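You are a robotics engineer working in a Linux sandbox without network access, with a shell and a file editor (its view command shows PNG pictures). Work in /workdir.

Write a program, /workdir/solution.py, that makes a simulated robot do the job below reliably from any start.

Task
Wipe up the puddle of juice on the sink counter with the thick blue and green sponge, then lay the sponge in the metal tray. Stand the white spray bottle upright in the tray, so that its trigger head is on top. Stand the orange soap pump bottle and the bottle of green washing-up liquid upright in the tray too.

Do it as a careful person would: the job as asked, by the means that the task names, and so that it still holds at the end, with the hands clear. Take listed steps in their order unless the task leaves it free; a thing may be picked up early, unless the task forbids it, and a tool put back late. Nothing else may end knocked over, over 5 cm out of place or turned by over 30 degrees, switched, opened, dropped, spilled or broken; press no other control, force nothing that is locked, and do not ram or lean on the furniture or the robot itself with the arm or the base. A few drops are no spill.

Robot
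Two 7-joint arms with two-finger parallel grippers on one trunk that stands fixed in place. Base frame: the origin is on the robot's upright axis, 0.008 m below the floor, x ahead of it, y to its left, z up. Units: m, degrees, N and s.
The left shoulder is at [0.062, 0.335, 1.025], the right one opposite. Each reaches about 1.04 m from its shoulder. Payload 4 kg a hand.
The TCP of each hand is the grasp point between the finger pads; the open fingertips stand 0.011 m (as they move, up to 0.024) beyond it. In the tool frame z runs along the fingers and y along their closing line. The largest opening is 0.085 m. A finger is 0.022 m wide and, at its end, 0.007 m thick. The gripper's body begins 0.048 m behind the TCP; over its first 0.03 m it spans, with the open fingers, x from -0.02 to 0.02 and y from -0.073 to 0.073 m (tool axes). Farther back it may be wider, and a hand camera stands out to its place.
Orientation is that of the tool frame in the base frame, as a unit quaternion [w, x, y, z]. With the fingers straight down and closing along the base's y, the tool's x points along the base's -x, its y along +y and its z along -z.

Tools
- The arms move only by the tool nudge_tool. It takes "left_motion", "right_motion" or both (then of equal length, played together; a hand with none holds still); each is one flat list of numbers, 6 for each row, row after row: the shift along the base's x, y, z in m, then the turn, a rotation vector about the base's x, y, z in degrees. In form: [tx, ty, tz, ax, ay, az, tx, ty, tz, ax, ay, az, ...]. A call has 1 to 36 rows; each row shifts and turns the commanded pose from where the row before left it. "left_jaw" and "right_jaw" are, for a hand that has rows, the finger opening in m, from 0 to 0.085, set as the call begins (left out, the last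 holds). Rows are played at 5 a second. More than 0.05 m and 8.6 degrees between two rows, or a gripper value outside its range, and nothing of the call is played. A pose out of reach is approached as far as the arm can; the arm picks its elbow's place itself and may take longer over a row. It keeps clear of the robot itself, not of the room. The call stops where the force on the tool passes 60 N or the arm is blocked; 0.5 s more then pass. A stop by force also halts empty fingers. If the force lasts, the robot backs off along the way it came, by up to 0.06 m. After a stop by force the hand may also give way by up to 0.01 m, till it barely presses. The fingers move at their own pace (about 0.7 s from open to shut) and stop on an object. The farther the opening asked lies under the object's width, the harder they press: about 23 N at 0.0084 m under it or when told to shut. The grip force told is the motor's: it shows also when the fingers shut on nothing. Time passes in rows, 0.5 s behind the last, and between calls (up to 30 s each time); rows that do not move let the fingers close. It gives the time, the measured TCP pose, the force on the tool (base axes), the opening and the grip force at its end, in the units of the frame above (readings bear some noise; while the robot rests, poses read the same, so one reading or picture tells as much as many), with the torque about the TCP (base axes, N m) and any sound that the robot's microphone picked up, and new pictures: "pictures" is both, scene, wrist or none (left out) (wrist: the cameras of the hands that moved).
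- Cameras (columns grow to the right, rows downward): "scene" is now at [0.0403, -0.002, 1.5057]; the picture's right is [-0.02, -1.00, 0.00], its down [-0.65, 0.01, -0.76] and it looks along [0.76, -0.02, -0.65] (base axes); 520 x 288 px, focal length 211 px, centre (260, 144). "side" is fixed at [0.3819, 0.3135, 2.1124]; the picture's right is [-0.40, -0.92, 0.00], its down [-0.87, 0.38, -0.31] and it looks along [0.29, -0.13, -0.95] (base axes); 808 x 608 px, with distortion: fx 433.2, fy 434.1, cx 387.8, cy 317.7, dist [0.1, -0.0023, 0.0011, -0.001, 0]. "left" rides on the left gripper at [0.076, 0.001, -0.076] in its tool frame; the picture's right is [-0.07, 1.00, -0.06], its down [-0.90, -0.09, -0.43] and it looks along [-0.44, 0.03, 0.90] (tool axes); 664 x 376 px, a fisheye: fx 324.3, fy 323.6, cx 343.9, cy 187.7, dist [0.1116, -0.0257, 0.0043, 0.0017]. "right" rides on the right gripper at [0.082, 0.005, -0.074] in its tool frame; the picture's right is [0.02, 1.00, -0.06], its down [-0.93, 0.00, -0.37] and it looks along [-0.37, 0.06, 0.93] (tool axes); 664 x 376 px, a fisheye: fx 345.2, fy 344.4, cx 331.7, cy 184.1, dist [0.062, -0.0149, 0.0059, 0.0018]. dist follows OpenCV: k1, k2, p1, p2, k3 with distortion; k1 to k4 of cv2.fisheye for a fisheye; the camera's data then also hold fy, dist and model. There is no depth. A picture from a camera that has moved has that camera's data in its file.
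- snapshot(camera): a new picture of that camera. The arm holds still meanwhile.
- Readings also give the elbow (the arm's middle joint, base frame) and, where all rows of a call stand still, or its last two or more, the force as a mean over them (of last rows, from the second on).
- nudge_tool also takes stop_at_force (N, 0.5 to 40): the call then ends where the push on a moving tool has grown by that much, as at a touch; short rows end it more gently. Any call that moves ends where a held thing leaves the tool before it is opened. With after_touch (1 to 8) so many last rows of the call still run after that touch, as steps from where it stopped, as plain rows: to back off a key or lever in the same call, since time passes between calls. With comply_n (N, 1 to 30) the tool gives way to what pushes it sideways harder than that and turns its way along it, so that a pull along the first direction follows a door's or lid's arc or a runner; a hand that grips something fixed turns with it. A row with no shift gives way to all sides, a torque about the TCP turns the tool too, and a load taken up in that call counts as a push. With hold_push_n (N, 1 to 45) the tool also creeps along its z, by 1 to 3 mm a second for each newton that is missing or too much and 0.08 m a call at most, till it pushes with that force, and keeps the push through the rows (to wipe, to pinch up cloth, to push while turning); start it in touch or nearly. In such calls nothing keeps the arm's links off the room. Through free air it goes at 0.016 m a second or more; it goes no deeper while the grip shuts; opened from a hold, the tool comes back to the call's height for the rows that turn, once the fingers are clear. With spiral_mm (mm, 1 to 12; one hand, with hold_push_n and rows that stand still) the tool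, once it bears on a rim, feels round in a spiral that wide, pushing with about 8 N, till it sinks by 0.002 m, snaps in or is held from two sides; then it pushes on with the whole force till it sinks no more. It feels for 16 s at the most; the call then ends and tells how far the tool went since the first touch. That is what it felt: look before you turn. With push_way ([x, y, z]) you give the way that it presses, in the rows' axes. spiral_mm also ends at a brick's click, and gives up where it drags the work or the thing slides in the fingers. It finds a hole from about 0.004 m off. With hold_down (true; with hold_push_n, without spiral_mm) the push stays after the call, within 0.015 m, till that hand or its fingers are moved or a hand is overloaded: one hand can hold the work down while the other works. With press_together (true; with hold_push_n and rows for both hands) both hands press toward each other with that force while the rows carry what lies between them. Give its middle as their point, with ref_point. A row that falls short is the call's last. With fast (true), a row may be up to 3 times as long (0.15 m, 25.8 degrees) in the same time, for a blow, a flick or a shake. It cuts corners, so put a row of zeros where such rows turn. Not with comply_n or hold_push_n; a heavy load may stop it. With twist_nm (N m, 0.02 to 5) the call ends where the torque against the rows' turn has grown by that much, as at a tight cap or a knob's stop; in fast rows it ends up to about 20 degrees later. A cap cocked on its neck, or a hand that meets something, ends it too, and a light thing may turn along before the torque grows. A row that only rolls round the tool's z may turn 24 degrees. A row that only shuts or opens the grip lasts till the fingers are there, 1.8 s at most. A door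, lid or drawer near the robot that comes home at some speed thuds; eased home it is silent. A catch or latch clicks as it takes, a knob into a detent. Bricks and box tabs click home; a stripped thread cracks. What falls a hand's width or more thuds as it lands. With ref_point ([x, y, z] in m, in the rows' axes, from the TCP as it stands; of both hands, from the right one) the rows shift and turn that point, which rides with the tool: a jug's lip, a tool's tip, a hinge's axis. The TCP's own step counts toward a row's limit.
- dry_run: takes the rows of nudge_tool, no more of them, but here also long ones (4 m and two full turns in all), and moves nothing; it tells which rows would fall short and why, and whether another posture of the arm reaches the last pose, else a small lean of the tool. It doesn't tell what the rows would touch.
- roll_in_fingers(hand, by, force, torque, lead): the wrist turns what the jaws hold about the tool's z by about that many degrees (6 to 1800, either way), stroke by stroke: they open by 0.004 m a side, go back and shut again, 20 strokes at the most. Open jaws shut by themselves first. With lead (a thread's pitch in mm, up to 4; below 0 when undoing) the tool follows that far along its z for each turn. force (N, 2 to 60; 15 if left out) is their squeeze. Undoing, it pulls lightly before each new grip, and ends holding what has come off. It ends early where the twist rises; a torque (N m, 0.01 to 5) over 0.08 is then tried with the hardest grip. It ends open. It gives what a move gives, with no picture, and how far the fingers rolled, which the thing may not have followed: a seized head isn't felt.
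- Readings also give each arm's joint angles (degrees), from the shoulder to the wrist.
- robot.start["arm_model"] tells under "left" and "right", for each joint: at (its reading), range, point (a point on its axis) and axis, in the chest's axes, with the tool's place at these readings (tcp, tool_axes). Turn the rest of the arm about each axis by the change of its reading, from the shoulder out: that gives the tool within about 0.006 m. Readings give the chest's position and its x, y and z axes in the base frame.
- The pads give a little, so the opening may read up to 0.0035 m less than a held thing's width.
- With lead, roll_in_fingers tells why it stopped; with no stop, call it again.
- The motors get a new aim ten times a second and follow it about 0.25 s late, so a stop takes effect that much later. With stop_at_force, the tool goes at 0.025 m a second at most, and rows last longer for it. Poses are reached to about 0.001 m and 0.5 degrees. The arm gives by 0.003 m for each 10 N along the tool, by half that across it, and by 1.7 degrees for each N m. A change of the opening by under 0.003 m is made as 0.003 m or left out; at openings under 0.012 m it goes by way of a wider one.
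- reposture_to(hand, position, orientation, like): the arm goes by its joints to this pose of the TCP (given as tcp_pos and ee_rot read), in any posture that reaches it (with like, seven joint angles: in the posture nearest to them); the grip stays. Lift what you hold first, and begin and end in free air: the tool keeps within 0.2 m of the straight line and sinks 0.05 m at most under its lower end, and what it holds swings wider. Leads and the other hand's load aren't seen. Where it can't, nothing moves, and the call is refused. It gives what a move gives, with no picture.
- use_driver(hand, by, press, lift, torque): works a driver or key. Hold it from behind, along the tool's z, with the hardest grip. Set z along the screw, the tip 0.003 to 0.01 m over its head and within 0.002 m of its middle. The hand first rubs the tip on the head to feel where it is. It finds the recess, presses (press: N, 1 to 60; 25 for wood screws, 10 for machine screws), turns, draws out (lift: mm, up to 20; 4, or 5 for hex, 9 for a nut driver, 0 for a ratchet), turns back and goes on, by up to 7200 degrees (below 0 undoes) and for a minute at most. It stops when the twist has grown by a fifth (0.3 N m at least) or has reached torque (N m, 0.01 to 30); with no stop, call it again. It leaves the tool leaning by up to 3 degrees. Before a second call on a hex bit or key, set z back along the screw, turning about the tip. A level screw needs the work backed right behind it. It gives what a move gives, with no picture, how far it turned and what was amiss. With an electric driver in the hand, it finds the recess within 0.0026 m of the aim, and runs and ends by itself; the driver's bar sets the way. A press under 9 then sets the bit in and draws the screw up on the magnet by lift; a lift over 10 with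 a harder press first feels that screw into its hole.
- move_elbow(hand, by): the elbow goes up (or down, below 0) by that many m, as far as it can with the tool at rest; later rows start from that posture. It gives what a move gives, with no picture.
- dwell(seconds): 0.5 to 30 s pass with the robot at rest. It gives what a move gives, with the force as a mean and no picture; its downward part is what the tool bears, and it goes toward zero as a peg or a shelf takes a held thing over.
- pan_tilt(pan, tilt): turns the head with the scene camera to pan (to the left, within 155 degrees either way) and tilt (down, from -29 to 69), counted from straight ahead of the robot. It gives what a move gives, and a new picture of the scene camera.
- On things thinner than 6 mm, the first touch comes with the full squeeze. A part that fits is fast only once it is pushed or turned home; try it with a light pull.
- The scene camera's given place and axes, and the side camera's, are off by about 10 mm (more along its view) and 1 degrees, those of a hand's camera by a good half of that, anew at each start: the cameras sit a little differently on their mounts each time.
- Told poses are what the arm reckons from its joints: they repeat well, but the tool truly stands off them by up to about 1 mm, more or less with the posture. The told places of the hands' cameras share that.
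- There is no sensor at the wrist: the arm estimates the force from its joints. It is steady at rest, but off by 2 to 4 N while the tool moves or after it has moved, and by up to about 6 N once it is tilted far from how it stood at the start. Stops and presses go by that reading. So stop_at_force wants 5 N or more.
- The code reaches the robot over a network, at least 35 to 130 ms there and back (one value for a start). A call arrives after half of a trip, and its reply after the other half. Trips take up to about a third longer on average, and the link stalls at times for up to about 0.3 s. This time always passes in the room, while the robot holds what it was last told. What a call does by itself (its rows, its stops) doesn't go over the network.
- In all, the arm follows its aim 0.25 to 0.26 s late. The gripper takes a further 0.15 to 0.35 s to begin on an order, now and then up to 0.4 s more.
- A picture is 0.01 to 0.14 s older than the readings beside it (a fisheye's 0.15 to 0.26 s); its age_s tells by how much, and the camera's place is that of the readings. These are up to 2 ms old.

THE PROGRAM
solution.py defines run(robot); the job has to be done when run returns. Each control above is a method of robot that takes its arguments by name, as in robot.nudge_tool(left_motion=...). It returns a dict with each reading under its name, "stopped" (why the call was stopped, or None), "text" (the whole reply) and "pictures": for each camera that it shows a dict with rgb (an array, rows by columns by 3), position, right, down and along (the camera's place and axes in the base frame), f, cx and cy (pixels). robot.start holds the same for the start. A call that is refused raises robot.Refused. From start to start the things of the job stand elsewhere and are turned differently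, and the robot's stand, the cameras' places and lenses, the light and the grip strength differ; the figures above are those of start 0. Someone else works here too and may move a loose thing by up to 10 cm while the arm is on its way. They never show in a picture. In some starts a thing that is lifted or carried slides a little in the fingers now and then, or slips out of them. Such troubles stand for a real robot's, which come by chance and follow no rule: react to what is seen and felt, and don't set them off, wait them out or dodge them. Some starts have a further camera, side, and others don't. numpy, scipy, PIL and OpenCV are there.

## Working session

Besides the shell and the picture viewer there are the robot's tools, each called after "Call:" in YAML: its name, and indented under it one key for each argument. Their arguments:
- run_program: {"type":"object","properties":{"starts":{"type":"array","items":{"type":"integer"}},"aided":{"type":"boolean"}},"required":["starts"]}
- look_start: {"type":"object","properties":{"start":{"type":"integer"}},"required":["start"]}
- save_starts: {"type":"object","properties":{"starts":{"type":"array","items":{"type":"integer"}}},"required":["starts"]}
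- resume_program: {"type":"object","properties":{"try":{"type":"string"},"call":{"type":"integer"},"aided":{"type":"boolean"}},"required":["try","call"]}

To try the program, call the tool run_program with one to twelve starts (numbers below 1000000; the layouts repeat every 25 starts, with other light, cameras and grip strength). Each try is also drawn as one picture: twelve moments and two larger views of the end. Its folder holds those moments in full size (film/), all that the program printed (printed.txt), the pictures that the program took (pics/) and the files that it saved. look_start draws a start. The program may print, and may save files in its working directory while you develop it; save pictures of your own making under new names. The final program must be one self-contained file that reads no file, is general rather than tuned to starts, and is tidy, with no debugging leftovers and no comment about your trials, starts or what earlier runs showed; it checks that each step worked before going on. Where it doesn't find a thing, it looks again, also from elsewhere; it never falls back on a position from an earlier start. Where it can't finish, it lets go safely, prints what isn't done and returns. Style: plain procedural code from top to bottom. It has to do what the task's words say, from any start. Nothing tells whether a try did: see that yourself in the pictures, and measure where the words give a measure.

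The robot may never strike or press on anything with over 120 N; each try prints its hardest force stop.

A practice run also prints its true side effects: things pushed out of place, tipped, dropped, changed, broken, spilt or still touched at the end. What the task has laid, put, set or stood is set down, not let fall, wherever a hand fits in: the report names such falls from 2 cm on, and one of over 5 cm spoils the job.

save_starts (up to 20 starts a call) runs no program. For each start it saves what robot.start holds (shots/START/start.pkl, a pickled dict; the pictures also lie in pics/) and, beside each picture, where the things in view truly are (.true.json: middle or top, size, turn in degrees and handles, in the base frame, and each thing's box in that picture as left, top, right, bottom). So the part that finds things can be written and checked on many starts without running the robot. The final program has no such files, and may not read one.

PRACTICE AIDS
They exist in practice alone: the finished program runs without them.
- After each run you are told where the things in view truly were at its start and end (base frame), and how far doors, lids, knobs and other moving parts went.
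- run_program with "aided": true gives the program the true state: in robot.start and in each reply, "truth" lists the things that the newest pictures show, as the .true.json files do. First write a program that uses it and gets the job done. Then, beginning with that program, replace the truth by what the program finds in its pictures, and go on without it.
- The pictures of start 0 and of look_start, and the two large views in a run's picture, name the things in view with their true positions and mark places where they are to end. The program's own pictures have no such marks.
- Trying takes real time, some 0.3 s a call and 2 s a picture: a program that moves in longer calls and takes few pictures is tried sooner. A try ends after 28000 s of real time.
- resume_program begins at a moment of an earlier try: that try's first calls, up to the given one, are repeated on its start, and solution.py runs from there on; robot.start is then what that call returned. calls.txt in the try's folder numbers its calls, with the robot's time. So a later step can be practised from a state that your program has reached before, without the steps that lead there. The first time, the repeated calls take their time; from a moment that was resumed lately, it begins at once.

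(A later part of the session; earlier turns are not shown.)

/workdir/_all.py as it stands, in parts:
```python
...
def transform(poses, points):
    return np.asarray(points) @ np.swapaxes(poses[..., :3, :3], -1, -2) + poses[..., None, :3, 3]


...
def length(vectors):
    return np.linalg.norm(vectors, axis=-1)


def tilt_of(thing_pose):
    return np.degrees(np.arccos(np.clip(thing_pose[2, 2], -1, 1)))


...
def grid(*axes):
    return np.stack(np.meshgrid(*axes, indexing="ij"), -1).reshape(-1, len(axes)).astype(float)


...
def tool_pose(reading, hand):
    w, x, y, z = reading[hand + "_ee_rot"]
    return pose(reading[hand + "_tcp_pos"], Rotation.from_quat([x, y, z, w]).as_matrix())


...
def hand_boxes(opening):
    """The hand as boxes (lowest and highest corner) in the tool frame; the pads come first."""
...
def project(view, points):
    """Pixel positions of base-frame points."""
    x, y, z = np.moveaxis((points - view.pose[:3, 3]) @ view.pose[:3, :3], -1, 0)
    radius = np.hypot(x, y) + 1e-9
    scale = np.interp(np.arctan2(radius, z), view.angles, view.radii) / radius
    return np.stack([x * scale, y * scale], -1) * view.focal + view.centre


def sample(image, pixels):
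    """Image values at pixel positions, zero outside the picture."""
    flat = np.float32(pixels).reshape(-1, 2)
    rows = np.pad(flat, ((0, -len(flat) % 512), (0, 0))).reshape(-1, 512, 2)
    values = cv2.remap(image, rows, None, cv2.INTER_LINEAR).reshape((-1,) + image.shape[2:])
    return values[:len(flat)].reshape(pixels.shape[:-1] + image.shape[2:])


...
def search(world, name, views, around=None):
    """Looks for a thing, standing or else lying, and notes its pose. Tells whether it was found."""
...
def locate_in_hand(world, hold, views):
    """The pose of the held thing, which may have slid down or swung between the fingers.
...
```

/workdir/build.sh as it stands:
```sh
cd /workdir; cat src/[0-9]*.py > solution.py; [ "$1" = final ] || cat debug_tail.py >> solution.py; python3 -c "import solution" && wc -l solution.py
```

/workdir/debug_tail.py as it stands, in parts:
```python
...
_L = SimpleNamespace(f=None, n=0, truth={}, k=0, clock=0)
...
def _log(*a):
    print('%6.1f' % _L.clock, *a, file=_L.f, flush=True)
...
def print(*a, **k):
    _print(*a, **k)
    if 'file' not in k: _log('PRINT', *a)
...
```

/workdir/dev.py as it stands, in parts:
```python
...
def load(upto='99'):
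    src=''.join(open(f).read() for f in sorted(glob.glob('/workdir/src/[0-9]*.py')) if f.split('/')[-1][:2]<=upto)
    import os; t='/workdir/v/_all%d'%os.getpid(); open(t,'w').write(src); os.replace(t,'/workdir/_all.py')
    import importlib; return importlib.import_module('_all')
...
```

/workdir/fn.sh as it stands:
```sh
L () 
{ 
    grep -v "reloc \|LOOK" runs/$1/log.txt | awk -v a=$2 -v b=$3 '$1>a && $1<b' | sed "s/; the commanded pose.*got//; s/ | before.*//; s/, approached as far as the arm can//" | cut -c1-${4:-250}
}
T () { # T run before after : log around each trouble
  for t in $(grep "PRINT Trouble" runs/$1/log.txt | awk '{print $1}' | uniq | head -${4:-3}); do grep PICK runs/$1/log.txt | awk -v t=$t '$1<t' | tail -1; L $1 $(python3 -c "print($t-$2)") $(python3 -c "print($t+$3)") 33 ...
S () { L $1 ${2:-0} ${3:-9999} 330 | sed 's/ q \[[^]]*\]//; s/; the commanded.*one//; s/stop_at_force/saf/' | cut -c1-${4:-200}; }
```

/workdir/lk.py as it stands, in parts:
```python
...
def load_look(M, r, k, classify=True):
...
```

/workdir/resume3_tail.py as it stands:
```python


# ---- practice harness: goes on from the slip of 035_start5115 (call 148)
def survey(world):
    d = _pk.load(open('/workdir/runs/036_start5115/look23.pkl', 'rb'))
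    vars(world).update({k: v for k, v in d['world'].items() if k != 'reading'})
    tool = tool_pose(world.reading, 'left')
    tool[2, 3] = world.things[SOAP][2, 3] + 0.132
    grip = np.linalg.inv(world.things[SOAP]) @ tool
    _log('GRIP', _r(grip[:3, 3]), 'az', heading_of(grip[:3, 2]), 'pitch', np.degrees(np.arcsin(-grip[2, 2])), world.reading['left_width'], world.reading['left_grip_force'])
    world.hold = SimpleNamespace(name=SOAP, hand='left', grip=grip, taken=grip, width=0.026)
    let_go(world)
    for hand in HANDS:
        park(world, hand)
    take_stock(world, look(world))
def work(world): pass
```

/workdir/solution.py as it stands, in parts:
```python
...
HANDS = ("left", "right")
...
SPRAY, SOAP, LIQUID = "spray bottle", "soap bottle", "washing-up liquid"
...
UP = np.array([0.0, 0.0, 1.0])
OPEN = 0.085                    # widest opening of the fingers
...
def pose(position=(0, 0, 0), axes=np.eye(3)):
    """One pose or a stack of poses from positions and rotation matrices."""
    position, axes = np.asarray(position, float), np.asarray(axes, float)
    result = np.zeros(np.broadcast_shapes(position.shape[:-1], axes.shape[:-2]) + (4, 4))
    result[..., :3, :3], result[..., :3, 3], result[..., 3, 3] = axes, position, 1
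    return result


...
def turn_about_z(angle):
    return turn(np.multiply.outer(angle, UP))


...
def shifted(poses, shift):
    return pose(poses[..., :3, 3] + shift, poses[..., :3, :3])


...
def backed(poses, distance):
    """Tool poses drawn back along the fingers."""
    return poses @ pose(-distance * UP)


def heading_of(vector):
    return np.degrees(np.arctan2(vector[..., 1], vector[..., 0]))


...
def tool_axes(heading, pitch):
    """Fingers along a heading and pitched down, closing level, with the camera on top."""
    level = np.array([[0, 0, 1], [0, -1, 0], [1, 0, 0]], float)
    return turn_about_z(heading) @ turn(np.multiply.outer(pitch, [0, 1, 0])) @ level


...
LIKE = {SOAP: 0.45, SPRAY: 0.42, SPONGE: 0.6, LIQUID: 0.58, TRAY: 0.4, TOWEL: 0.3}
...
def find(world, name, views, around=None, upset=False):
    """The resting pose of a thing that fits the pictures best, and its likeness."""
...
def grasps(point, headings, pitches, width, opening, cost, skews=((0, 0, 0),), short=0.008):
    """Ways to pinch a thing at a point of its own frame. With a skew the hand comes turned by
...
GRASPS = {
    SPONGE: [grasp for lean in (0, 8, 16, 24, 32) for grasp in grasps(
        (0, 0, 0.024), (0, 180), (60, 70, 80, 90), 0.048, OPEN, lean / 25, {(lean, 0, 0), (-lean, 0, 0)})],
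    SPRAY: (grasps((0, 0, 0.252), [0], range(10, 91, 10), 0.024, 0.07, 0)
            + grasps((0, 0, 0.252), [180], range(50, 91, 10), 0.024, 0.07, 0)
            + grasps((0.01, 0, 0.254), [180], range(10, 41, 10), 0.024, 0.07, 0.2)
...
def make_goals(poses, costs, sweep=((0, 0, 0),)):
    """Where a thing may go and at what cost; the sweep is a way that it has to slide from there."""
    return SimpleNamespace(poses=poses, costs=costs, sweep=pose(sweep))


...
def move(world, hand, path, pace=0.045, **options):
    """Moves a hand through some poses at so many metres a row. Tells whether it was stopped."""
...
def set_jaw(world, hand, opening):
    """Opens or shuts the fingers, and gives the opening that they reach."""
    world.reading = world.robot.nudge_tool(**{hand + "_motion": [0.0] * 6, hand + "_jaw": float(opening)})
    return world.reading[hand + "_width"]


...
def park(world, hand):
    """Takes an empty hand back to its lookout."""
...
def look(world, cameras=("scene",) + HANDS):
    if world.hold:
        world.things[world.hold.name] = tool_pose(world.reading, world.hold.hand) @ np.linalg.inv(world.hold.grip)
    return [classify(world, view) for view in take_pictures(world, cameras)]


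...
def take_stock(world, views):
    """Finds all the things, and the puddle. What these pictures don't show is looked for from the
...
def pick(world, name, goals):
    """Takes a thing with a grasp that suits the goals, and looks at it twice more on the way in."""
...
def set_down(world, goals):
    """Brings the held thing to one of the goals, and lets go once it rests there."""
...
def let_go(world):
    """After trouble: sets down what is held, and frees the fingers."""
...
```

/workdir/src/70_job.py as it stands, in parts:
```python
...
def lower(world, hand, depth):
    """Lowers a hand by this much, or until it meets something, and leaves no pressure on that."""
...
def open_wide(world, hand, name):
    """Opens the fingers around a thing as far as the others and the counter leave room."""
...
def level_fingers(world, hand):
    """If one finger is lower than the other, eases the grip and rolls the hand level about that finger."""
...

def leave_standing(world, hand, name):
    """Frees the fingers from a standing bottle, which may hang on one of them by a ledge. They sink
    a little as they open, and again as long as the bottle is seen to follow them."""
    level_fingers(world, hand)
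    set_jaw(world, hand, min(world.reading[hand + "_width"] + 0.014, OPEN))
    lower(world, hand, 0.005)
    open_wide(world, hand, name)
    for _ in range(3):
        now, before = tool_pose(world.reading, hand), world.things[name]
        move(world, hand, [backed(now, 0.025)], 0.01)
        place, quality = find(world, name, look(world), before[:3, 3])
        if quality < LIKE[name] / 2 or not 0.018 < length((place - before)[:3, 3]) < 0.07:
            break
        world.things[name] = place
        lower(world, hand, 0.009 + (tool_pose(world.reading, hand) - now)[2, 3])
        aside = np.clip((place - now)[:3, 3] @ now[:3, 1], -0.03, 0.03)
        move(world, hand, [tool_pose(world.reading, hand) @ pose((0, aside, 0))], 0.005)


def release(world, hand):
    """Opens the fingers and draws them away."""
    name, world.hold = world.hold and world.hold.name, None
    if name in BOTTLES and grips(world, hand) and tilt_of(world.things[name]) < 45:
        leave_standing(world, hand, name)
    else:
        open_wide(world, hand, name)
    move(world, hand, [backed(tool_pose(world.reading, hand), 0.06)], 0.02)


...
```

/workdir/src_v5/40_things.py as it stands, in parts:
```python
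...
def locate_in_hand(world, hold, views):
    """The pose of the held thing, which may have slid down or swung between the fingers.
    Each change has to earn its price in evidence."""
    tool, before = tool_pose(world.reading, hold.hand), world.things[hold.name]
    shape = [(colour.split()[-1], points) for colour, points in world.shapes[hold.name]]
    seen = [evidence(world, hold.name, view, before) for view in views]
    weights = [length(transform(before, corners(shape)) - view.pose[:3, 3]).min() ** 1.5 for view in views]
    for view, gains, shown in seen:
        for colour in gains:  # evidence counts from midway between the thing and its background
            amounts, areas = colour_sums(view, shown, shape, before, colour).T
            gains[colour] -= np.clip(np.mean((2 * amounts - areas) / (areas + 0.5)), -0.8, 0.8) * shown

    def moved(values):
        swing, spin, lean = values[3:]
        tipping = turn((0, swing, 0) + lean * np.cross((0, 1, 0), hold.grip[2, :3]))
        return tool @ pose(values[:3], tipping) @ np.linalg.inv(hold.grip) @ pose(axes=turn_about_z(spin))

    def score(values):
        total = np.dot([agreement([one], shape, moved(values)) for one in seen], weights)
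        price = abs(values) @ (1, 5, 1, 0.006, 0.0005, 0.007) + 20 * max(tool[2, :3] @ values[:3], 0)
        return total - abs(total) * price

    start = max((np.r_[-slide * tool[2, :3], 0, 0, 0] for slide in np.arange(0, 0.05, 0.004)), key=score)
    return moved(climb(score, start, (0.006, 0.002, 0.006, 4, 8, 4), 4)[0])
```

View /workdir/v/lk.png

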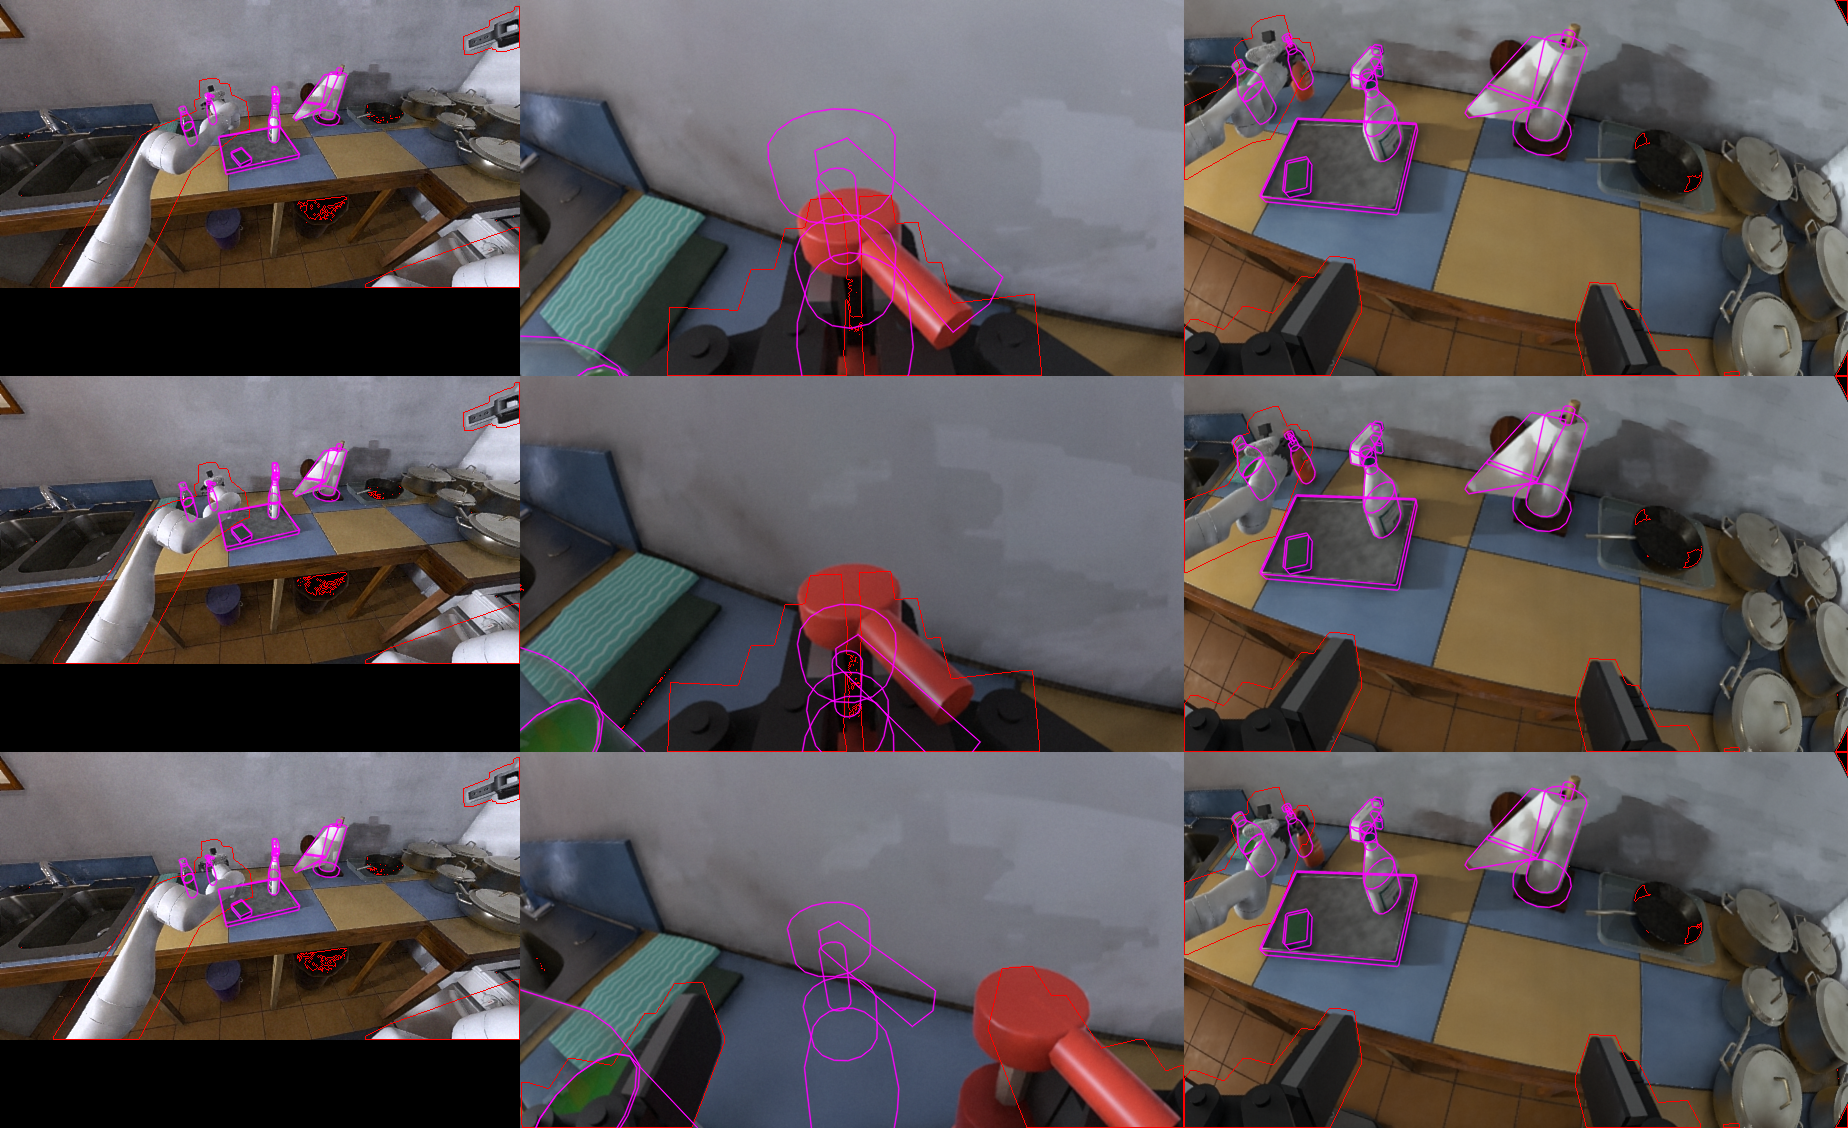

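```bash
cd /workdir && cat > t58.py <<'E'
"""Collects in-hand soap looks and follow checks from the logs."""
import glob,re,pickle
inhand,follow=[],[]
for d in sorted(glob.glob('runs/0*_start*')):
    n=int(d[5:8])
    if n<26: continue
    try: lines=open(d+'/log.txt').read().split('\n')
    except: continue
    run='%d:%s'%(n,d.split('start')[1])
    for i,l in enumerate(lines[:-1]):
        m=re.search(r'LOOK (\d+)',l)
        if not m: continue
        if 'INHAND soap' in lines[i+1]: inhand.append((run,int(m[1]),int(re.search(r'slid (-?\d+)',lines[i+1])[1])))
        prev=[x for x in lines[max(0,i-4):i] if '#' in x and 'snap' not in x]
        if 'find  ' in lines[i+1] and prev and 'nudge' in prev[-1]:
            follow.append((run,int(m[1]),lines[i+1].split('find  ')[1][:5],float(lines[i+1].split(' q ')[-1])))
pickle.dump((inhand,follow),open('v/cases.pkl','wb'))
print(len(inhand),[c for c in inhand if c[2]>8]);print(len(follow),sorted(follow,key=lambda c:c[3])[:25])
E
python3 t58.py
cat > t59.py <<'E'
import pickle,sys,numpy as np,cv2,dev,lk
M=dev.load();inhand,follow=pickle.load(open('v/cases.pkl','rb'))
part,parts=int(sys.argv[1]),int(sys.argv[2])
cases=[c for i,c in enumerate(inhand) if c[2]>8 or i%3==0][part::parts]
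for run,k,slid in cases:
    out=[]
    for unmask in (0,1):
        w,vs,t=lk.load_look(M,run,k)
        if M.SOAP not in t: break
        if unmask:
            for v in vs: v.hidden&=v.colours['orange']<0.9
        p=M.locate_in_hand(w,w.hold,vs);e=M.transform(p,[(0,0,.069)])[0]-t[M.SOAP]['centre']
        out+=[1000*M.length(e[:2]),1000*e[2],M.tilt_of(p)-t[M.SOAP]['tilt']]
    if out: print(run,k,slid,*['%.1f'%x for x in out],flush=True)
E
export OMP_NUM_THREADS=1; (timeout 550 python3 t59.py 0 2 > v/a0.txt & timeout 550 python3 t59.py 1 2 > v/a1.txt; wait); cat v/a0.txt v/a1.txt | awk '$3>8'; cat v/a0.txt v/a1.txt | awk '$3<=8' | python3 -c "
import sys,numpy as np
a=np.array([[float(x) for x in l.split()[3:]] for l in sys.stdin]);print(len(a),'rms',np.sqrt((a**2).mean(0)).round(1),'max',abs(a).max(0))"
```

```text
273 [('26:76', 27, 9), ('26:76', 28, 9), ('27:41', 1, 26), ('28:41', 1, 26), ('30:2', 26, 26), ('32:80', 27, 19), ('32:82', 39, 18), ('32:82', 51, 9), ('32:82', 52, 9), ('33:100', 27, 34), ('33:100', 34, 41), ('33:101', 24, 9), ('33:101', 25, 9), ('33:101', 26, 9), ('33:101', 27, 9), ('33:101', 28, 9), ('33:101', 29, 9), ('33:101', 30, 10), ('33:101', 31, 10), ('33:107', 22, 44), ('37:5115', 1, 32), ('37:5115', 2, 33)]
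149 [('37:5115', 3, 'soap ', 0.06), ('36:5115', 20, 'spray', 0.17), ('32:88', 24, 'spray', 0.32), ('33:101', 20, 'spray', 0.33), ('32:82', 33, 'spray', 0.37), ('27:41', 6, 'soap ', 0.38), ('26:69', 31, 'soap ', 0.47), ('32:84', 21, 'spray', 0.49), ('32:85', 52, 'washi', 0.49), ('33:94', 31, 'soap ', 0.49), ('32:89', 17, 'spray', 0.5), ('29:59', 1, 'spray', 0.53), ('33:91', 20, 'spray', 0.53), ('32:82', 35, 'spray', 0.54), ('32:87', 20, 'spray', 0.54), ('26:77', 22, 'spray', 0.55), ('30:3', 48, 'soap ', 0.55), ('32:81', 24, 'spray', 0.55), ('32:89', 28, 'spray', 0.55), ('32:90', 29, 'soap ', 0.55), ('33:106', 33, 'soap ', 0.55), ('26:62', 20, 'spray', 0.56), ('30:67', 39, 'soap ', 0.56), ('33:102', 22, 'spray', 0.56), ('26:69', 23, 'spray', 0.57)]
26:76 27 9 5.4 -4.4 -1.8 5.4 -4.4 -1.8
27:41 1 26 9.0 -3.0 -5.4 18.6 -6.2 -10.9
32:80 27 19 4.1 5.6 -1.7 4.1 5.6 -1.7
32:82 51 9 0.7 -0.0 -0.9 0.7 -0.0 -0.9
33:101 24 9 7.3 -5.9 -0.6 7.1 -5.8 -0.8
33:101 26 9 5.4 -6.0 -1.5 5.4 -6.0 -1.5
33:101 28 9 6.5 -6.3 -2.6 6.5 -6.3 -2.6
33:101 30 10 5.5 -6.7 -3.8 6.0 -6.2 -3.8
33:107 22 44 3.9 -7.0 -0.8 3.9 -7.0 -0.8
37:5115 1 32 15.1 -14.3 -8.3 9.9 3.0 -8.3
26:76 28 9 3.8 -4.6 -1.8 4.0 -4.6 -1.8
28:41 1 26 9.0 -3.0 -5.4 18.6 -6.2 -10.9
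30:2 26 26 7.0 -5.3 -3.1 5.4 -4.3 -0.6
32:82 39 18 20.3 7.0 -13.0 19.3 6.1 -10.9
32:82 52 9 1.4 0.2 -0.4 1.6 0.2 -0.4
33:100 27 34 3.4 -3.2 -1.6 3.4 -3.2 -1.6
33:100 34 41 1.9 -0.4 -0.7 1.9 -0.4 -0.7
33:101 25 9 5.7 -6.5 -1.7 6.5 -6.4 -1.5
33:101 27 9 6.2 -6.8 -1.8 6.0 -6.3 -2.1
33:101 29 9 6.5 -6.6 -3.4 6.5 -6.6 -3.4
33:101 31 10 4.5 -7.9 -3.2 5.7 -7.3 -3.7
37:5115 2 33 19.5 -16.2 -10.5 21.1 -13.1 -8.2
86 rms [3.9 2.9 2.2 4.  2.8 2.2] max [19.9  8.8 12.5 20.6  7.  13. ]
```

```bash
cd /workdir && cat > t60.py <<'E'
import pickle,sys,numpy as np,cv2,dev,lk
M=dev.load();inhand,follow=pickle.load(open('v/cases.pkl','rb'))
res=[]
for run,k,name,q in follow:
    if name!='soap ': continue
    w,vs,t=lk.load_look(M,run,k)
    hand=min(M.HANDS,key=lambda h:w.reading[h+'_tcp_pos'][2])
    v=next(v for v in vs if v.camera==hand)
    fr=[]
    for box in M.hand_boxes(v.reading[hand+'_width'])[:2]:
        px=M.project(v,M.transform(M.tool_pose(v.reading,hand),M.grid(*np.linspace(*box,7)[1:-1].T)))
        fr.append(M.sample(v.colours['orange'],px).mean())
    res.append((round(float(max(fr)),2),round(float(v.colours['orange'][v.hidden].mean()),3),run,k,q,w.reading[hand+'_width']))
print(len(res));[print(r) for r in sorted(res)[::-1][:10]]
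E
python3 t60.py; . fn.sh; S 028_start41 0 999 | head -40
```

```text
53
(0.71, 0.338, '37:5115', 3, 0.06, 0.0851)
(0.43, 0.104, '27:41', 6, 0.38, 0.0852)
(0.02, 0.012, '32:87', 31, 0.6, 0.0853)
(0.0, 0.018, '33:101', 32, 0.67, 0.0848)
(0.0, 0.018, '32:83', 29, 0.63, 0.0853)
(0.0, 0.014, '32:84', 31, 0.61, 0.0853)
(0.0, 0.003, '33:92', 30, 0.71, 0.0852)
(0.0, 0.002, '32:79', 28, 0.64, 0.0853)
(0.0, 0.002, '30:67', 39, 0.56, 0.0853)
(0.0, 0.002, '26:75', 35, 0.81, 0.0852)
 188.4 #7 nudge l 3  [0.9942, 0.0495, 1.1205] F [0.8, -2.9, -6.1] w 0.0243 25.0    T:soap [0.986, 0.026, 1.036] y4.0 t15
 188.4   INHAND soap b at [0.99, 0.03, 1.032] yaw 13 tilt 11 ERR [4, 4, -4] dyaw 9 truetilt 15 slid 1
 191.7 #11 nudge l 6  [0.976, 0.0273, 1.1233] F [1.2, -2.7, -4.2] w 0.0243 24.6    T:soap [0.978, 0.016, 1.036] y3.0 t4
 191.7   INHAND soap b at [0.982, 0.02, 1.033] yaw 11 tilt 0 ERR [4, 5, -3] dyaw 8 truetilt 4 slid 1
 193.2 #15 nudge l 2  [0.978, 0.0264, 1.1242] F [0.5, -2.3, -5.0] w 0.0243 24.8    T:soap [0.981, 0.015, 1.037] y3.0 t4
 197.1 #16 nudge l 18 {'saf': 6} [0.9776, 0.0265, 1.0746] F [0.2, -2.9, -1.3] w 0.0243 24.7 row 16 (left hand): FORCE   T:soap [0.98, 0.015, 0.987] y3.0 t4
 197.1   INHAND soap b at [0.985, 0.019, 0.985] yaw 12 tilt 1 ERR [5, 4, -2] dyaw 9 truetilt 4 slid 1
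 197.1   find  washin at [0.821, 0.499, 1.02] yaw -20 tilt 0 ERR [-113, 118, 1] dyaw 6 truetilt 0 q 0.00
 197.1   find {'upset': True} washin at [0.959, 0.599, 0.945] yaw 100 tilt 90 ERR [25, 218, -74] dyaw -54 truetilt 0 q 0.00
 199.9 #20 nudge l 1 {'left_jaw': 0.0313} [0.9775, 0.0262, 1.0737] F [0.1, -3.1, -3.5] w 0.0321 0.3    T:soap [0.979, 0.014, 0.987] y3.0 t2
 201.9 #21 nudge l 7  [0.9776, 0.027, 1.0716] F [0.0, -2.1, -3.9] w 0.0321 0.1   
 203.1 #22 nudge l 1 {'left_jaw': 0.046099999999999995} [0.9777, 0.0273, 1.0707] F [-0.7, -3.1, -4.5] w 0.0459 0.1    T:soap [0.978, 0.012, 0.987] y3.0 t1
 204.3 #23 nudge l 3 {'saf': 8} [0.9777, 0.0266, 1.0689] F [1.6, -3.5, 0.5] w 0.0459 0.7   
 205.3 #24 nudge l 2  [0.9775, 0.0276, 1.0694] F [0.4, -2.4, -2.5] w 0.0459 0.2   
 206.7 #25 nudge l 1 {'left_jaw': 0.085} [0.9777, 0.0265, 1.0696] F [0.8, -4.5, -3.9] w 0.0849 0.1   
 208.1 #26 nudge l 4  [0.9574, 0.0408, 1.0741] F [0.7, -3.8, -3.7] w 0.0849 0.1   
 208.1   find  soap b at [0.977, 0.011, 0.987] yaw 4 tilt 0 ERR [0, 1, 1] dyaw 3 truetilt 0 q 0.72
 211.1 #30 nudge l 4  [0.9076, 0.0721, 1.0843] F [2.1, -1.9, -1.9] w 0.0849 0.1   
 215.1 #31 nudge l 15  [0.5502, 0.2523, 1.4275] F [-0.2, -2.2, -2.0] w 0.0849 0.0   
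 225.0 #32 repos l 0  [0.3441, 0.5498, 1.4452] F [1.3, -2.3, 0.6] w 0.0849 0.0   
 225.0 PRINT Not done: the soap bottle isn't in the tray as asked; the washing-up liquid isn't in the tray as asked.
 225.0 END real 83 s cpu 3 s
```

```bash
cd /workdir && . fn.sh; S 027_start41 196 999 | head -24; grep -h "#[0-9]* nudge" -A3 runs/0{26,29,3[0-3]}_*/log.txt >/dev/null; python3 - <<'E'
import pickle
inhand,follow=pickle.load(open('v/cases.pkl','rb'))
s={(r,k) for r,k,n,q in follow}
print([f for f in follow if (f[0],f[1]+1) in s])
E
```

```text
 197.0 #16 nudge l 18 {'saf': 6} [0.9786, 0.0257, 1.0745] F [-1.5, -2.4, -1.5] w 0.0243 24.6 row 16 (left hand): FORCE   T:soap [0.98, 0.015, 0.987] y0.0 t3
 197.0   INHAND soap b at [0.982, 0.017, 0.985] yaw 11 tilt 1 ERR [2, 2, -2] dyaw 11 truetilt 3 slid 1
 197.0   find  washin at [0.918, 0.413, 1.02] yaw -44 tilt 0 ERR [-16, 32, 1] dyaw -18 truetilt 0 q 0.00
 197.0   find {'upset': True} washin at [0.993, 0.614, 1.02] yaw 50 tilt 0 ERR [59, 233, 1] dyaw 76 truetilt 0 q 0.00
 199.8 #20 nudge l 1 {'left_jaw': 0.046299999999999994} [0.9786, 0.0256, 1.0738] F [0.9, -3.1, -2.7] w 0.0468 0.0    T:soap [0.978, 0.012, 0.986] y-1.0 t0
 200.9 #21 nudge l 3 {'saf': 8} [0.9787, 0.0254, 1.0734] F [0.5, -0.5, 1.2] w 0.0468 0.2   
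 201.9 #22 nudge l 2  [0.9784, 0.0258, 1.0736] F [1.1, -2.8, -0.4] w 0.0468 0.0   
 203.3 #23 nudge l 1 {'left_jaw': 0.085} [0.9795, 0.0272, 1.076] F [0.2, -3.2, 1.0] w 0.0852 0.0    T:soap [0.969, 0.008, 0.989] y-1.0 t7
 205.5 #24 nudge l 4  [0.9585, 0.0404, 1.0776] F [3.0, -2.4, -6.8] w 0.0852 0.0    T:soap [0.947, 0.017, 0.989] y5.0 t8
 205.5 #25 snap  T:soap [0.942, 0.015, 0.988] y5.0 t5
 205.5 #26 snap  T:soap [0.94, 0.013, 0.988] y1.0 t4
 205.5   find  soap b at [0.935, 0.016, 0.987] yaw -141 tilt 0 ERR [-4, 5, 0] dyaw 41 truetilt 4 q 0.38
 207.6 #28 nudge l 4 {'saf': 8} [0.9577, 0.0394, 1.0774] F [0.5, -2.4, 1.4] w 0.0852 0.1    T:soap [0.936, 0.008, 0.987] y-2.0 t4
 208.6 #29 nudge l 2  [0.9582, 0.0406, 1.0777] F [0.6, -3.1, -3.3] w 0.0852 0.1   
 211.3 #30 nudge l 7  [0.9411, 0.0155, 1.0721] F [0.0, -1.5, -2.6] w 0.0852 0.2    T:soap [0.937, 0.003, 0.986] y-2.0 t0
 212.7 #31 nudge l 4  [0.9208, 0.0303, 1.0769] F [1.7, -2.7, -3.4] w 0.0852 0.1   
 212.7   find  soap b at [0.937, 0.003, 0.987] yaw 1 tilt 0 ERR [0, 0, 1] dyaw 3 truetilt 0 q 0.70
 214.9 #35 nudge l 4  [0.8716, 0.0627, 1.0865] F [0.6, -3.4, -1.7] w 0.0852 0.1   
 219.1 #36 nudge l 14  [0.5492, 0.2451, 1.4276] F [1.7, -3.7, -2.4] w 0.0852 0.1   
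 222.2 #37 repos l 0  [0.3439, 0.5509, 1.4443] F [1.4, -2.6, -1.9] w 0.0852 0.1   
 222.2 PRINT Not done: the soap bottle isn't in the tray as asked; the washing-up liquid isn't in the tray as asked.
 222.2 END real 90 s cpu 3 s
[('26:76', 38, 'washi', 0.73), ('26:76', 47, 'washi', 0.73), ('27:41', 6, 'soap ', 0.38), ('32:82', 33, 'spray', 0.37), ('32:82', 34, 'spray', 0.57), ('32:82', 42, 'soap ', 0.85), ('32:88', 47, 'washi', 0.57)]
```

```bash
cd /workdir && python3 - <<'E'
p='src/70_job.py';s=open(p).read()
old=s[s.index('def leave_standing'):s.index('def release(')]
new='''def follows_hand(world, hand, name):
    """Whether a bottle has come along with the open fingers, and if so, notes where it is. It is then
    out of its place, or the soap bottle's orange lies over a pad."""
    views, before = look(world), world.things[name]
    own = next(view for view in views if view.camera == hand)
    for pad in hand_boxes(world.reading[hand + "_width"])[:2]:
        points = transform(tool_pose(world.reading, hand), grid(*np.linspace(*pad, 7)[1:-1].T))
        if name == SOAP and sample(own.colours["orange"], project(own, points)).mean() > 0.2:
            world.things[name] = pose((*points.mean(0)[:2], before[2, 3]), before[:3, :3])
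            return True
    place, quality = find(world, name, views, before[:3, 3])
    if quality < LIKE[name] / 2 or not 0.018 < length((place - before)[:3, 3]) < 0.07:
        return False
    world.things[name] = place
    return True


def leave_standing(world, hand, name):
    """Frees the fingers from a standing bottle, which may hang on one of them by a ledge. They sink
    a little as they open, and again as long as the bottle is seen to follow them."""
    level_fingers(world, hand)
    set_jaw(world, hand, min(world.reading[hand + "_width"] + 0.014, OPEN))
    lower(world, hand, 0.005)
    open_wide(world, hand, name)
    for _ in range(3):
        now = tool_pose(world.reading, hand)
        move(world, hand, [backed(now, 0.025)], 0.01)
        if not follows_hand(world, hand, name):
            break
        lower(world, hand, 0.009 + (tool_pose(world.reading, hand) - now)[2, 3])
        aside = np.clip((world.things[name] - now)[:3, 3] @ now[:3, 1], -0.03, 0.03)
        move(world, hand, [tool_pose(world.reading, hand) @ pose((0, aside, 0))], 0.005)


'''
open(p,'w').write(s.replace(old,new))
E
cat >> fn.sh <<'E'
R () { grep -v "reloc\|LOOK" runs/$1/log.txt | sed "s/; the commanded pose.*got//; s/ | before.*//; s/, approached as far as the arm can//; s/ q \[[^]]*\]//; s/; the commanded.*one//; s/stop_at_force/saf/" | cut -c1-${2:-200}; }
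E
bash build.sh && sed '/take_stock/d' resume3_tail.py >> solution.py
```

```text
1667 solution.py
```

Call:
resume_program:
  try: "035_start5115"
  call: 148
  aided: true

```text
start 5115: the program ran to its end; ended at 240 s after 37 calls; force stops 0; side effects: none; picture: runs/038_start5115/film.png
truly, at the start (base frame, m): sponge middle [0.733, 0.344, 0.932]; baking tray middle [0.724, -0.095, 0.928], turned 99.0 degrees; spray bottle middle [0.62, -0.502, 1.051], turned 162.0 degrees; hand soap bottle middle [0.936, 0.129, 0.985], turned -3.0 degrees; washing-up liquid bottle middle [0.833, 0.24, 1.017], turned -1.0 degrees
truly, at the end (base frame, m): sponge middle [0.645, -0.016, 0.936]; baking tray middle [0.724, -0.095, 0.928], turned 99.0 degrees; spray bottle middle [0.798, -0.206, 1.055], turned 170.0 degrees; hand soap bottle middle [0.87, -0.006, 0.985], turned -4.0 degrees; washing-up liquid bottle middle [0.833, 0.24, 1.017], turned -1.0 degrees
truly, parts that move: hand soap pump slides from 0 (shut) to 12 (open) mm: -0 at the start, -0 to -0 on the way, -0 at the end; spray bottle trigger turns from 0 (shut) to 20 (open) degrees: -0 at the start, -0 to -0 on the way, -0 at the end
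Not done: the soap bottle isn't in the tray as asked; the washing-up liquid isn't in the tray as asked.
```

```bash
cd /workdir && . fn.sh; R 038_start5115
```

```text
   0.0 GRIP [-0.006, -0.004, 0.132] az 21.768149844639176 pitch 11.911198075146196 0.0072 31.7
   0.0   INHAND soap b at [0.926, 0.132, 1.002] yaw 13 tilt 6 ERR [8, 14, -11] dyaw 18 truetilt 14 slid 29
 203.4 #4 nudge l 4  [0.9181, 0.1315, 1.0933] F [2.2, 0.1, -5.1] w 0.0072 31.8    T:soap [0.91, 0.121, 1.014] y-6.0 t11
 206.1 #5 nudge l 11 {'saf': 6} [0.9177, 0.1318, 1.0671] F [2.2, -1.0, -2.2] w 0.0072 31.4 row 10 (left hand): FORCE   T:soap [0.911, 0.121, 0.988] y-5.0 t11
 206.1   INHAND soap b at [0.926, 0.14, 0.975] yaw 17 tilt 1 ERR [15, 19, -13] dyaw 22 truetilt 11 slid 29
 207.6 #9 nudge l 1 {'left_jaw': 0.0142} [0.9178, 0.1318, 1.0656] F [1.5, -0.9, -3.6] w 0.0141 0.1   
 208.9 #10 nudge l 4  [0.9181, 0.132, 1.0666] F [2.6, -1.2, -5.4] w 0.0141 0.0   
 210.1 #11 nudge l 1 {'left_jaw': 0.0281} [0.9181, 0.132, 1.0673] F [2.5, -0.9, -5.1] w 0.028 0.0    T:soap [0.909, 0.116, 0.988] y-12.0 t10
 211.2 #12 nudge l 3 {'saf': 8} [0.9182, 0.1312, 1.0659] F [2.2, -0.4, -0.2] w 0.028 0.1   
 212.2 #13 nudge l 2  [0.9183, 0.1312, 1.066] F [2.7, -0.4, -2.9] w 0.028 0.0   
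 213.7 #14 nudge l 1 {'left_jaw': 0.085} [0.9175, 0.1321, 1.0645] F [2.3, -0.3, -4.7] w 0.0851 0.0    T:soap [0.907, 0.099, 0.989] y-27.0 t11
 215.1 #15 nudge l 4  [0.895, 0.1221, 1.0689] F [2.4, -1.1, -4.6] w 0.0851 0.0    T:soap [0.887, 0.07, 0.991] y-24.0 t12
 216.9 #19 nudge l 5 {'saf': 8} [0.8947, 0.1226, 1.0638] F [1.2, -0.7, 3.9] w 0.0851 0.0    T:soap [0.887, 0.071, 0.987] y-24.0 t11
 217.8 #20 nudge l 2  [0.895, 0.1219, 1.0645] F [1.5, -1.0, -1.9] w 0.0851 0.2   
 219.9 #21 nudge l 8  [0.9072, 0.0941, 1.0639] F [0.6, 0.2, -2.2] w 0.0851 0.0    T:soap [0.891, 0.058, 0.988] y-23.0 t11
 221.3 #22 nudge l 4  [0.8842, 0.0848, 1.0668] F [1.1, 0.1, -4.6] w 0.0851 0.0    T:soap [0.871, 0.044, 0.989] y-20.0 t10
 221.3 #25 snap  T:soap [0.872, 0.04, 0.989] y-20.0 t10
 222.9 #26 nudge l 4 {'saf': 8} [0.8845, 0.0842, 1.0638] F [0.4, -0.2, 5.7] w 0.0851 0.0   
 223.8 #27 nudge l 2  [0.8834, 0.0846, 1.0643] F [1.1, 0.0, -0.6] w 0.0851 0.0   
 226.0 #28 nudge l 8  [0.8959, 0.0572, 1.0638] F [0.8, 0.1, -2.7] w 0.0851 0.0    T:soap [0.876, 0.029, 0.989] y-17.0 t13
 227.3 #29 nudge l 4  [0.8732, 0.0466, 1.0673] F [1.6, 0.1, -4.9] w 0.0851 0.1    T:soap [0.87, 0.005, 0.991] y-8.0 t7
 229.1 #33 nudge l 5 {'saf': 8} [0.8731, 0.0466, 1.0554] F [0.7, -0.1, -1.3] w 0.0851 0.1    T:soap [0.87, 0.004, 0.987] y-6.0 t8
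 231.1 #34 nudge l 7  [0.8845, 0.0198, 1.0546] F [1.5, -0.4, -3.3] w 0.0851 0.0    T:soap [0.871, -0.009, 0.986] y-4.0 t3
 232.6 #35 nudge l 5  [0.8297, -0.0031, 1.0635] F [2.0, -0.5, -2.3] w 0.0851 0.0    T:soap [0.87, -0.006, 0.985] y-4.0 t0
 236.5 #36 nudge l 15  [0.4216, -0.0091, 1.4269] F [1.6, 2.2, -2.3] w 0.0851 0.1   
 240.1 #37 repos l 0  [0.4032, 0.4378, 1.445] F [0.8, 0.0, -2.5] w 0.0851 0.0   
 240.1 PRINT Not done: the soap bottle isn't in the tray as asked; the washing-up liquid isn't in the tray as asked.
 240.1 END real 110 s cpu 2 s
```

```bash
cd /workdir && python3 - <<'E'
p='src/40_things.py';s=open(p).read()
old='''    tool, before = tool_pose(world.reading, hold.hand), world.things[hold.name]
'''
new=old+'''    if hold.name == SOAP and world.reading[hold.hand + "_width"] < 0.012:
        # Shut on the pump's stem, the fingers fill the gap under its head and so lie square to it.
        axes = tool_axes(heading_of(hold.grip[:3, 2]), 0) @ turn_about_z(180 * (hold.grip[2, 0] < 0))
        return tool @ np.linalg.inv(backed(pose(0.15 * UP, axes), 0.004))
'''
assert s.count(old)==1
open(p,'w').write(s.replace(old,new))
E
cat > stem_tail.py <<'E'


def work(world):
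    """Practice harness: stages stem holds and lets go of them."""
    for rel, pitch in ((150, 12), (-150, 12), (180, 12), (-110, 12), (120, 12), (70, 20), (-70, 32), (0, 20), (-135, 12), (90, 12)):
        try:
            hand = 'left'
            # turn the bottle so that the spout lies as wanted for a heading of 5 degrees
            goal = pose((0.80, 0.105, world.height), turn_about_z(5 + rel - 127))
            goal[:2, 3] = 0.935, 0.08
            goals = make_goals(goal[None], np.zeros(1))
            pick(world, SOAP, goals); set_down(world, lambda: goals)
            for h in HANDS: park(world, h)
            take_stock(world, look(world))
            keep, GRASPS[SOAP] = GRASPS[SOAP], grasps((0, 0, 0.13), [127 - rel], [pitch], 0.026, 0.075, 0)
            try: pick(world, SOAP, make_goals(world.things[SOAP][None], np.zeros(1)))
            finally: GRASPS[SOAP] = keep
            hand = world.hold.hand
            set_jaw(world, hand, 0.029)
            move(world, hand, [shifted(tool_pose(world.reading, hand), 0.019 * UP)], 0.01)
            set_jaw(world, hand, 0)
            move(world, hand, [shifted(tool_pose(world.reading, hand), 0.03 * UP)], 0.01)
            _log('STAGED', rel, pitch)
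            let_go(world)
            _log('FREED')
        except RuntimeError as e:
            _log('HARNESS', e); let_go(world)
        for h in HANDS: park(world, h)
        take_stock(world, look(world))
        _log('RESULT', rel, pitch, _L.truth[SOAP]['centre'], _L.truth[SOAP]['tilt'])
        if SOAP not in world.things or tilt_of(world.things[SOAP]) > 20: break
E
grep -n "127" src/*.py; bash build.sh && cat resume3_tail.py stem_tail.py >> solution.py
```

```text
src/15_shapes.py:57:           ("orange", slab(0.0035, (0, 0.164), (0.038, 0.164), (0.038, 0.171), (0, 0.171)) @ turn_about_z(127))],
src/55_plan.py:41:    SOAP: (grasps((0, 0, 0.13), np.arange(0, 360, 15) - 127, [12], 0.026, 0.075, 0.2)
src/55_plan.py:42:           + grasps((0, 0, 0.13), np.arange(-105, 106, 15) - 127, [20], 0.026, 0.075, 0)
src/55_plan.py:43:           + grasps((0, 0, 0.13), np.arange(-75, 76, 15) - 127, [32], 0.026, 0.075, 0)
src/55_plan.py:44:           + grasps((0, 0, 0.13), np.arange(-30, 31, 15) - 127, (45, 60), 0.026, 0.075, 0.2)),
1671 solution.py
```

```bash
cd /workdir && sed -i 's/turn_about_z(5 + rel - 127)/turn_about_z(-10 + rel + 127)/; s/\[127 - rel\]/[-127 - rel]/' stem_tail.py && bash build.sh && cat resume3_tail.py stem_tail.py >> solution.py
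```

```text
1671 solution.py
```

Call:
resume_program:
  try: "035_start5115"
  call: 148
  aided: true

```text
start 5115: the program ran to its end; ended at 583 s after 344 calls; force stops 0; side effects: none; picture: runs/039_start5115/film.png
truly, at the start (base frame, m): sponge middle [0.733, 0.344, 0.932]; baking tray middle [0.724, -0.095, 0.928], turned 99.0 degrees; spray bottle middle [0.62, -0.502, 1.051], turned 162.0 degrees; hand soap bottle middle [0.936, 0.129, 0.985], turned -3.0 degrees; washing-up liquid bottle middle [0.833, 0.24, 1.017], turned -1.0 degrees
truly, at the end (base frame, m): sponge middle [0.636, -0.022, 0.936]; baking tray middle [0.722, -0.094, 0.928], turned 99.0 degrees; spray bottle middle [0.797, -0.205, 1.055], turned 171.0 degrees; hand soap bottle middle [0.916, 0.068, 0.985], turned -22.0 degrees; washing-up liquid bottle middle [0.833, 0.24, 1.017], turned -1.0 degrees
truly, parts that move: hand soap pump slides from 0 (shut) to 12 (open) mm: -0 at the start, -0 to 1.5 on the way, -0 at the end; spray bottle trigger turns from 0 (shut) to 20 (open) degrees: -0 at the start, -0 to -0 on the way, -0 at the end
Not done: the soap bottle isn't in the tray as asked; the washing-up liquid isn't in the tray as asked.
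```

```bash
cd /workdir && . fn.sh; R 039_start5115 | head -22; R 039_start5115 | grep "STAGED\|RESULT\|HARNESS"
```

```text
   0.0 GRIP [-0.006, -0.004, 0.132] az 21.768149844639176 pitch 11.911198075146196 0.0072 31.7
   0.0   INHAND soap b at [0.921, 0.12, 1.013] yaw 0 tilt 12 ERR [3, 2, 0] dyaw 5 truetilt 14 slid 18
 202.4 #4 nudge l 3  [0.9326, 0.126, 1.1119] F [1.9, -0.9, -5.5] w 0.0072 31.8    T:soap [0.918, 0.119, 1.033] y-5.0 t14
 202.4   INHAND soap b at [0.921, 0.121, 1.032] yaw 0 tilt 12 ERR [3, 3, -1] dyaw 5 truetilt 14 slid 18
 206.4 #8 nudge l 25 {'saf': 8} [0.932, 0.1255, 1.0678] F [2.7, -1.5, -1.5] w 0.0072 31.7 row 16 (left hand): FORCE   T:soap [0.917, 0.118, 0.989] y-6.0 t14
 207.5 #9 nudge l 1 {'left_jaw': 0.0212} [0.932, 0.1255, 1.0658] F [2.0, -1.3, -2.9] w 0.0208 0.1    T:soap [0.915, 0.116, 0.988] y-6.0 t13
 208.7 #10 nudge l 3 {'saf': 8} [0.9319, 0.1255, 1.0658] F [1.9, -1.4, 0.8] w 0.0208 0.2   
 209.6 #11 nudge l 2  [0.9329, 0.1252, 1.0659] F [1.7, -1.1, -3.4] w 0.0208 0.2   
 211.2 #12 nudge l 1 {'left_jaw': 0.085} [0.9327, 0.1262, 1.0663] F [1.7, -0.3, -5.3] w 0.0851 0.1    T:soap [0.922, 0.074, 0.99] y-19.0 t15
 212.5 #13 nudge l 4  [0.9103, 0.1166, 1.0711] F [1.3, 0.1, -5.8] w 0.0851 0.0    T:soap [0.898, 0.068, 0.995] y-19.0 t15
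 212.5 #15 snap  T:soap [0.9, 0.063, 0.995] y-19.0 t16
 214.3 #17 nudge l 5 {'saf': 8} [0.9099, 0.1167, 1.0628] F [1.0, 0.4, 0.5] w 0.0851 0.2    T:soap [0.899, 0.064, 0.987] y-19.0 t15
 215.2 #18 nudge l 2  [0.91, 0.1165, 1.0631] F [1.5, 0.0, -3.7] w 0.0851 0.0   
 217.2 #19 nudge l 7  [0.9213, 0.0892, 1.0633] F [1.2, -0.3, -2.9] w 0.0851 0.0    T:soap [0.903, 0.053, 0.989] y-18.0 t14
 218.5 #20 nudge l 4  [0.8989, 0.0793, 1.0682] F [1.3, -0.3, -5.2] w 0.0851 0.1    T:soap [0.882, 0.036, 0.993] y-18.0 t15
 218.5 #21 snap  T:soap [0.883, 0.031, 0.992] y-17.0 t16
 218.5 #22 snap  T:soap [0.884, 0.028, 0.992] y-17.0 t17
 218.5 #23 snap  T:soap [0.885, 0.023, 0.993] y-17.0 t18
 220.3 #24 nudge l 5 {'saf': 8} [0.899, 0.0799, 1.0618] F [0.3, -0.2, 1.9] w 0.0851 0.6    T:soap [0.886, 0.023, 0.987] y-16.0 t18
 221.3 #25 nudge l 2  [0.8992, 0.0796, 1.0625] F [-0.2, -0.7, -2.8] w 0.0851 0.0   
 223.2 #26 nudge l 7  [0.9102, 0.0514, 1.0616] F [0.7, 0.1, -1.3] w 0.0851 0.0    T:soap [0.89, 0.012, 0.988] y-15.0 t14
 224.6 #27 nudge l 4  [0.888, 0.0427, 1.067] F [1.6, 0.2, -4.2] w 0.0851 0.0    T:soap [0.878, -0.003, 0.991] y-12.0 t13
 321.9 STAGED 150 12
 351.9 RESULT 150 12 [0.901, 0.084, 0.985] 0
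 351.9 HARNESS there is no safe way to take the soap bottle
 351.9 RESULT -150 12 [0.901, 0.084, 0.985] 0
 421.3 STAGED 180 12
 442.2 RESULT 180 12 [0.937, 0.076, 0.985] 0
 467.3 HARNESS there is no safe way to carry the soap bottle
 494.6 RESULT -110 12 [0.932, 0.077, 0.985] 0
 494.6 HARNESS there is no safe way to take the soap bottle
 494.6 RESULT 120 12 [0.932, 0.077, 0.985] 0
 494.6 HARNESS there is no safe way to take the soap bottle
 494.6 RESULT 70 20 [0.932, 0.077, 0.985] 0
 494.6 HARNESS there is no safe way to take the soap bottle
 494.6 RESULT -70 32 [0.932, 0.077, 0.985] 0
 494.6 HARNESS there is no safe way to take the soap bottle
 494.6 RESULT 0 20 [0.932, 0.077, 0.985] 0
 553.5 STAGED -135 12
 582.1 RESULT -135 12 [0.916, 0.068, 0.985] 0
 582.1 HARNESS there is no safe way to take the soap bottle
 582.1 RESULT 90 12 [0.916, 0.068, 0.985] 0
```

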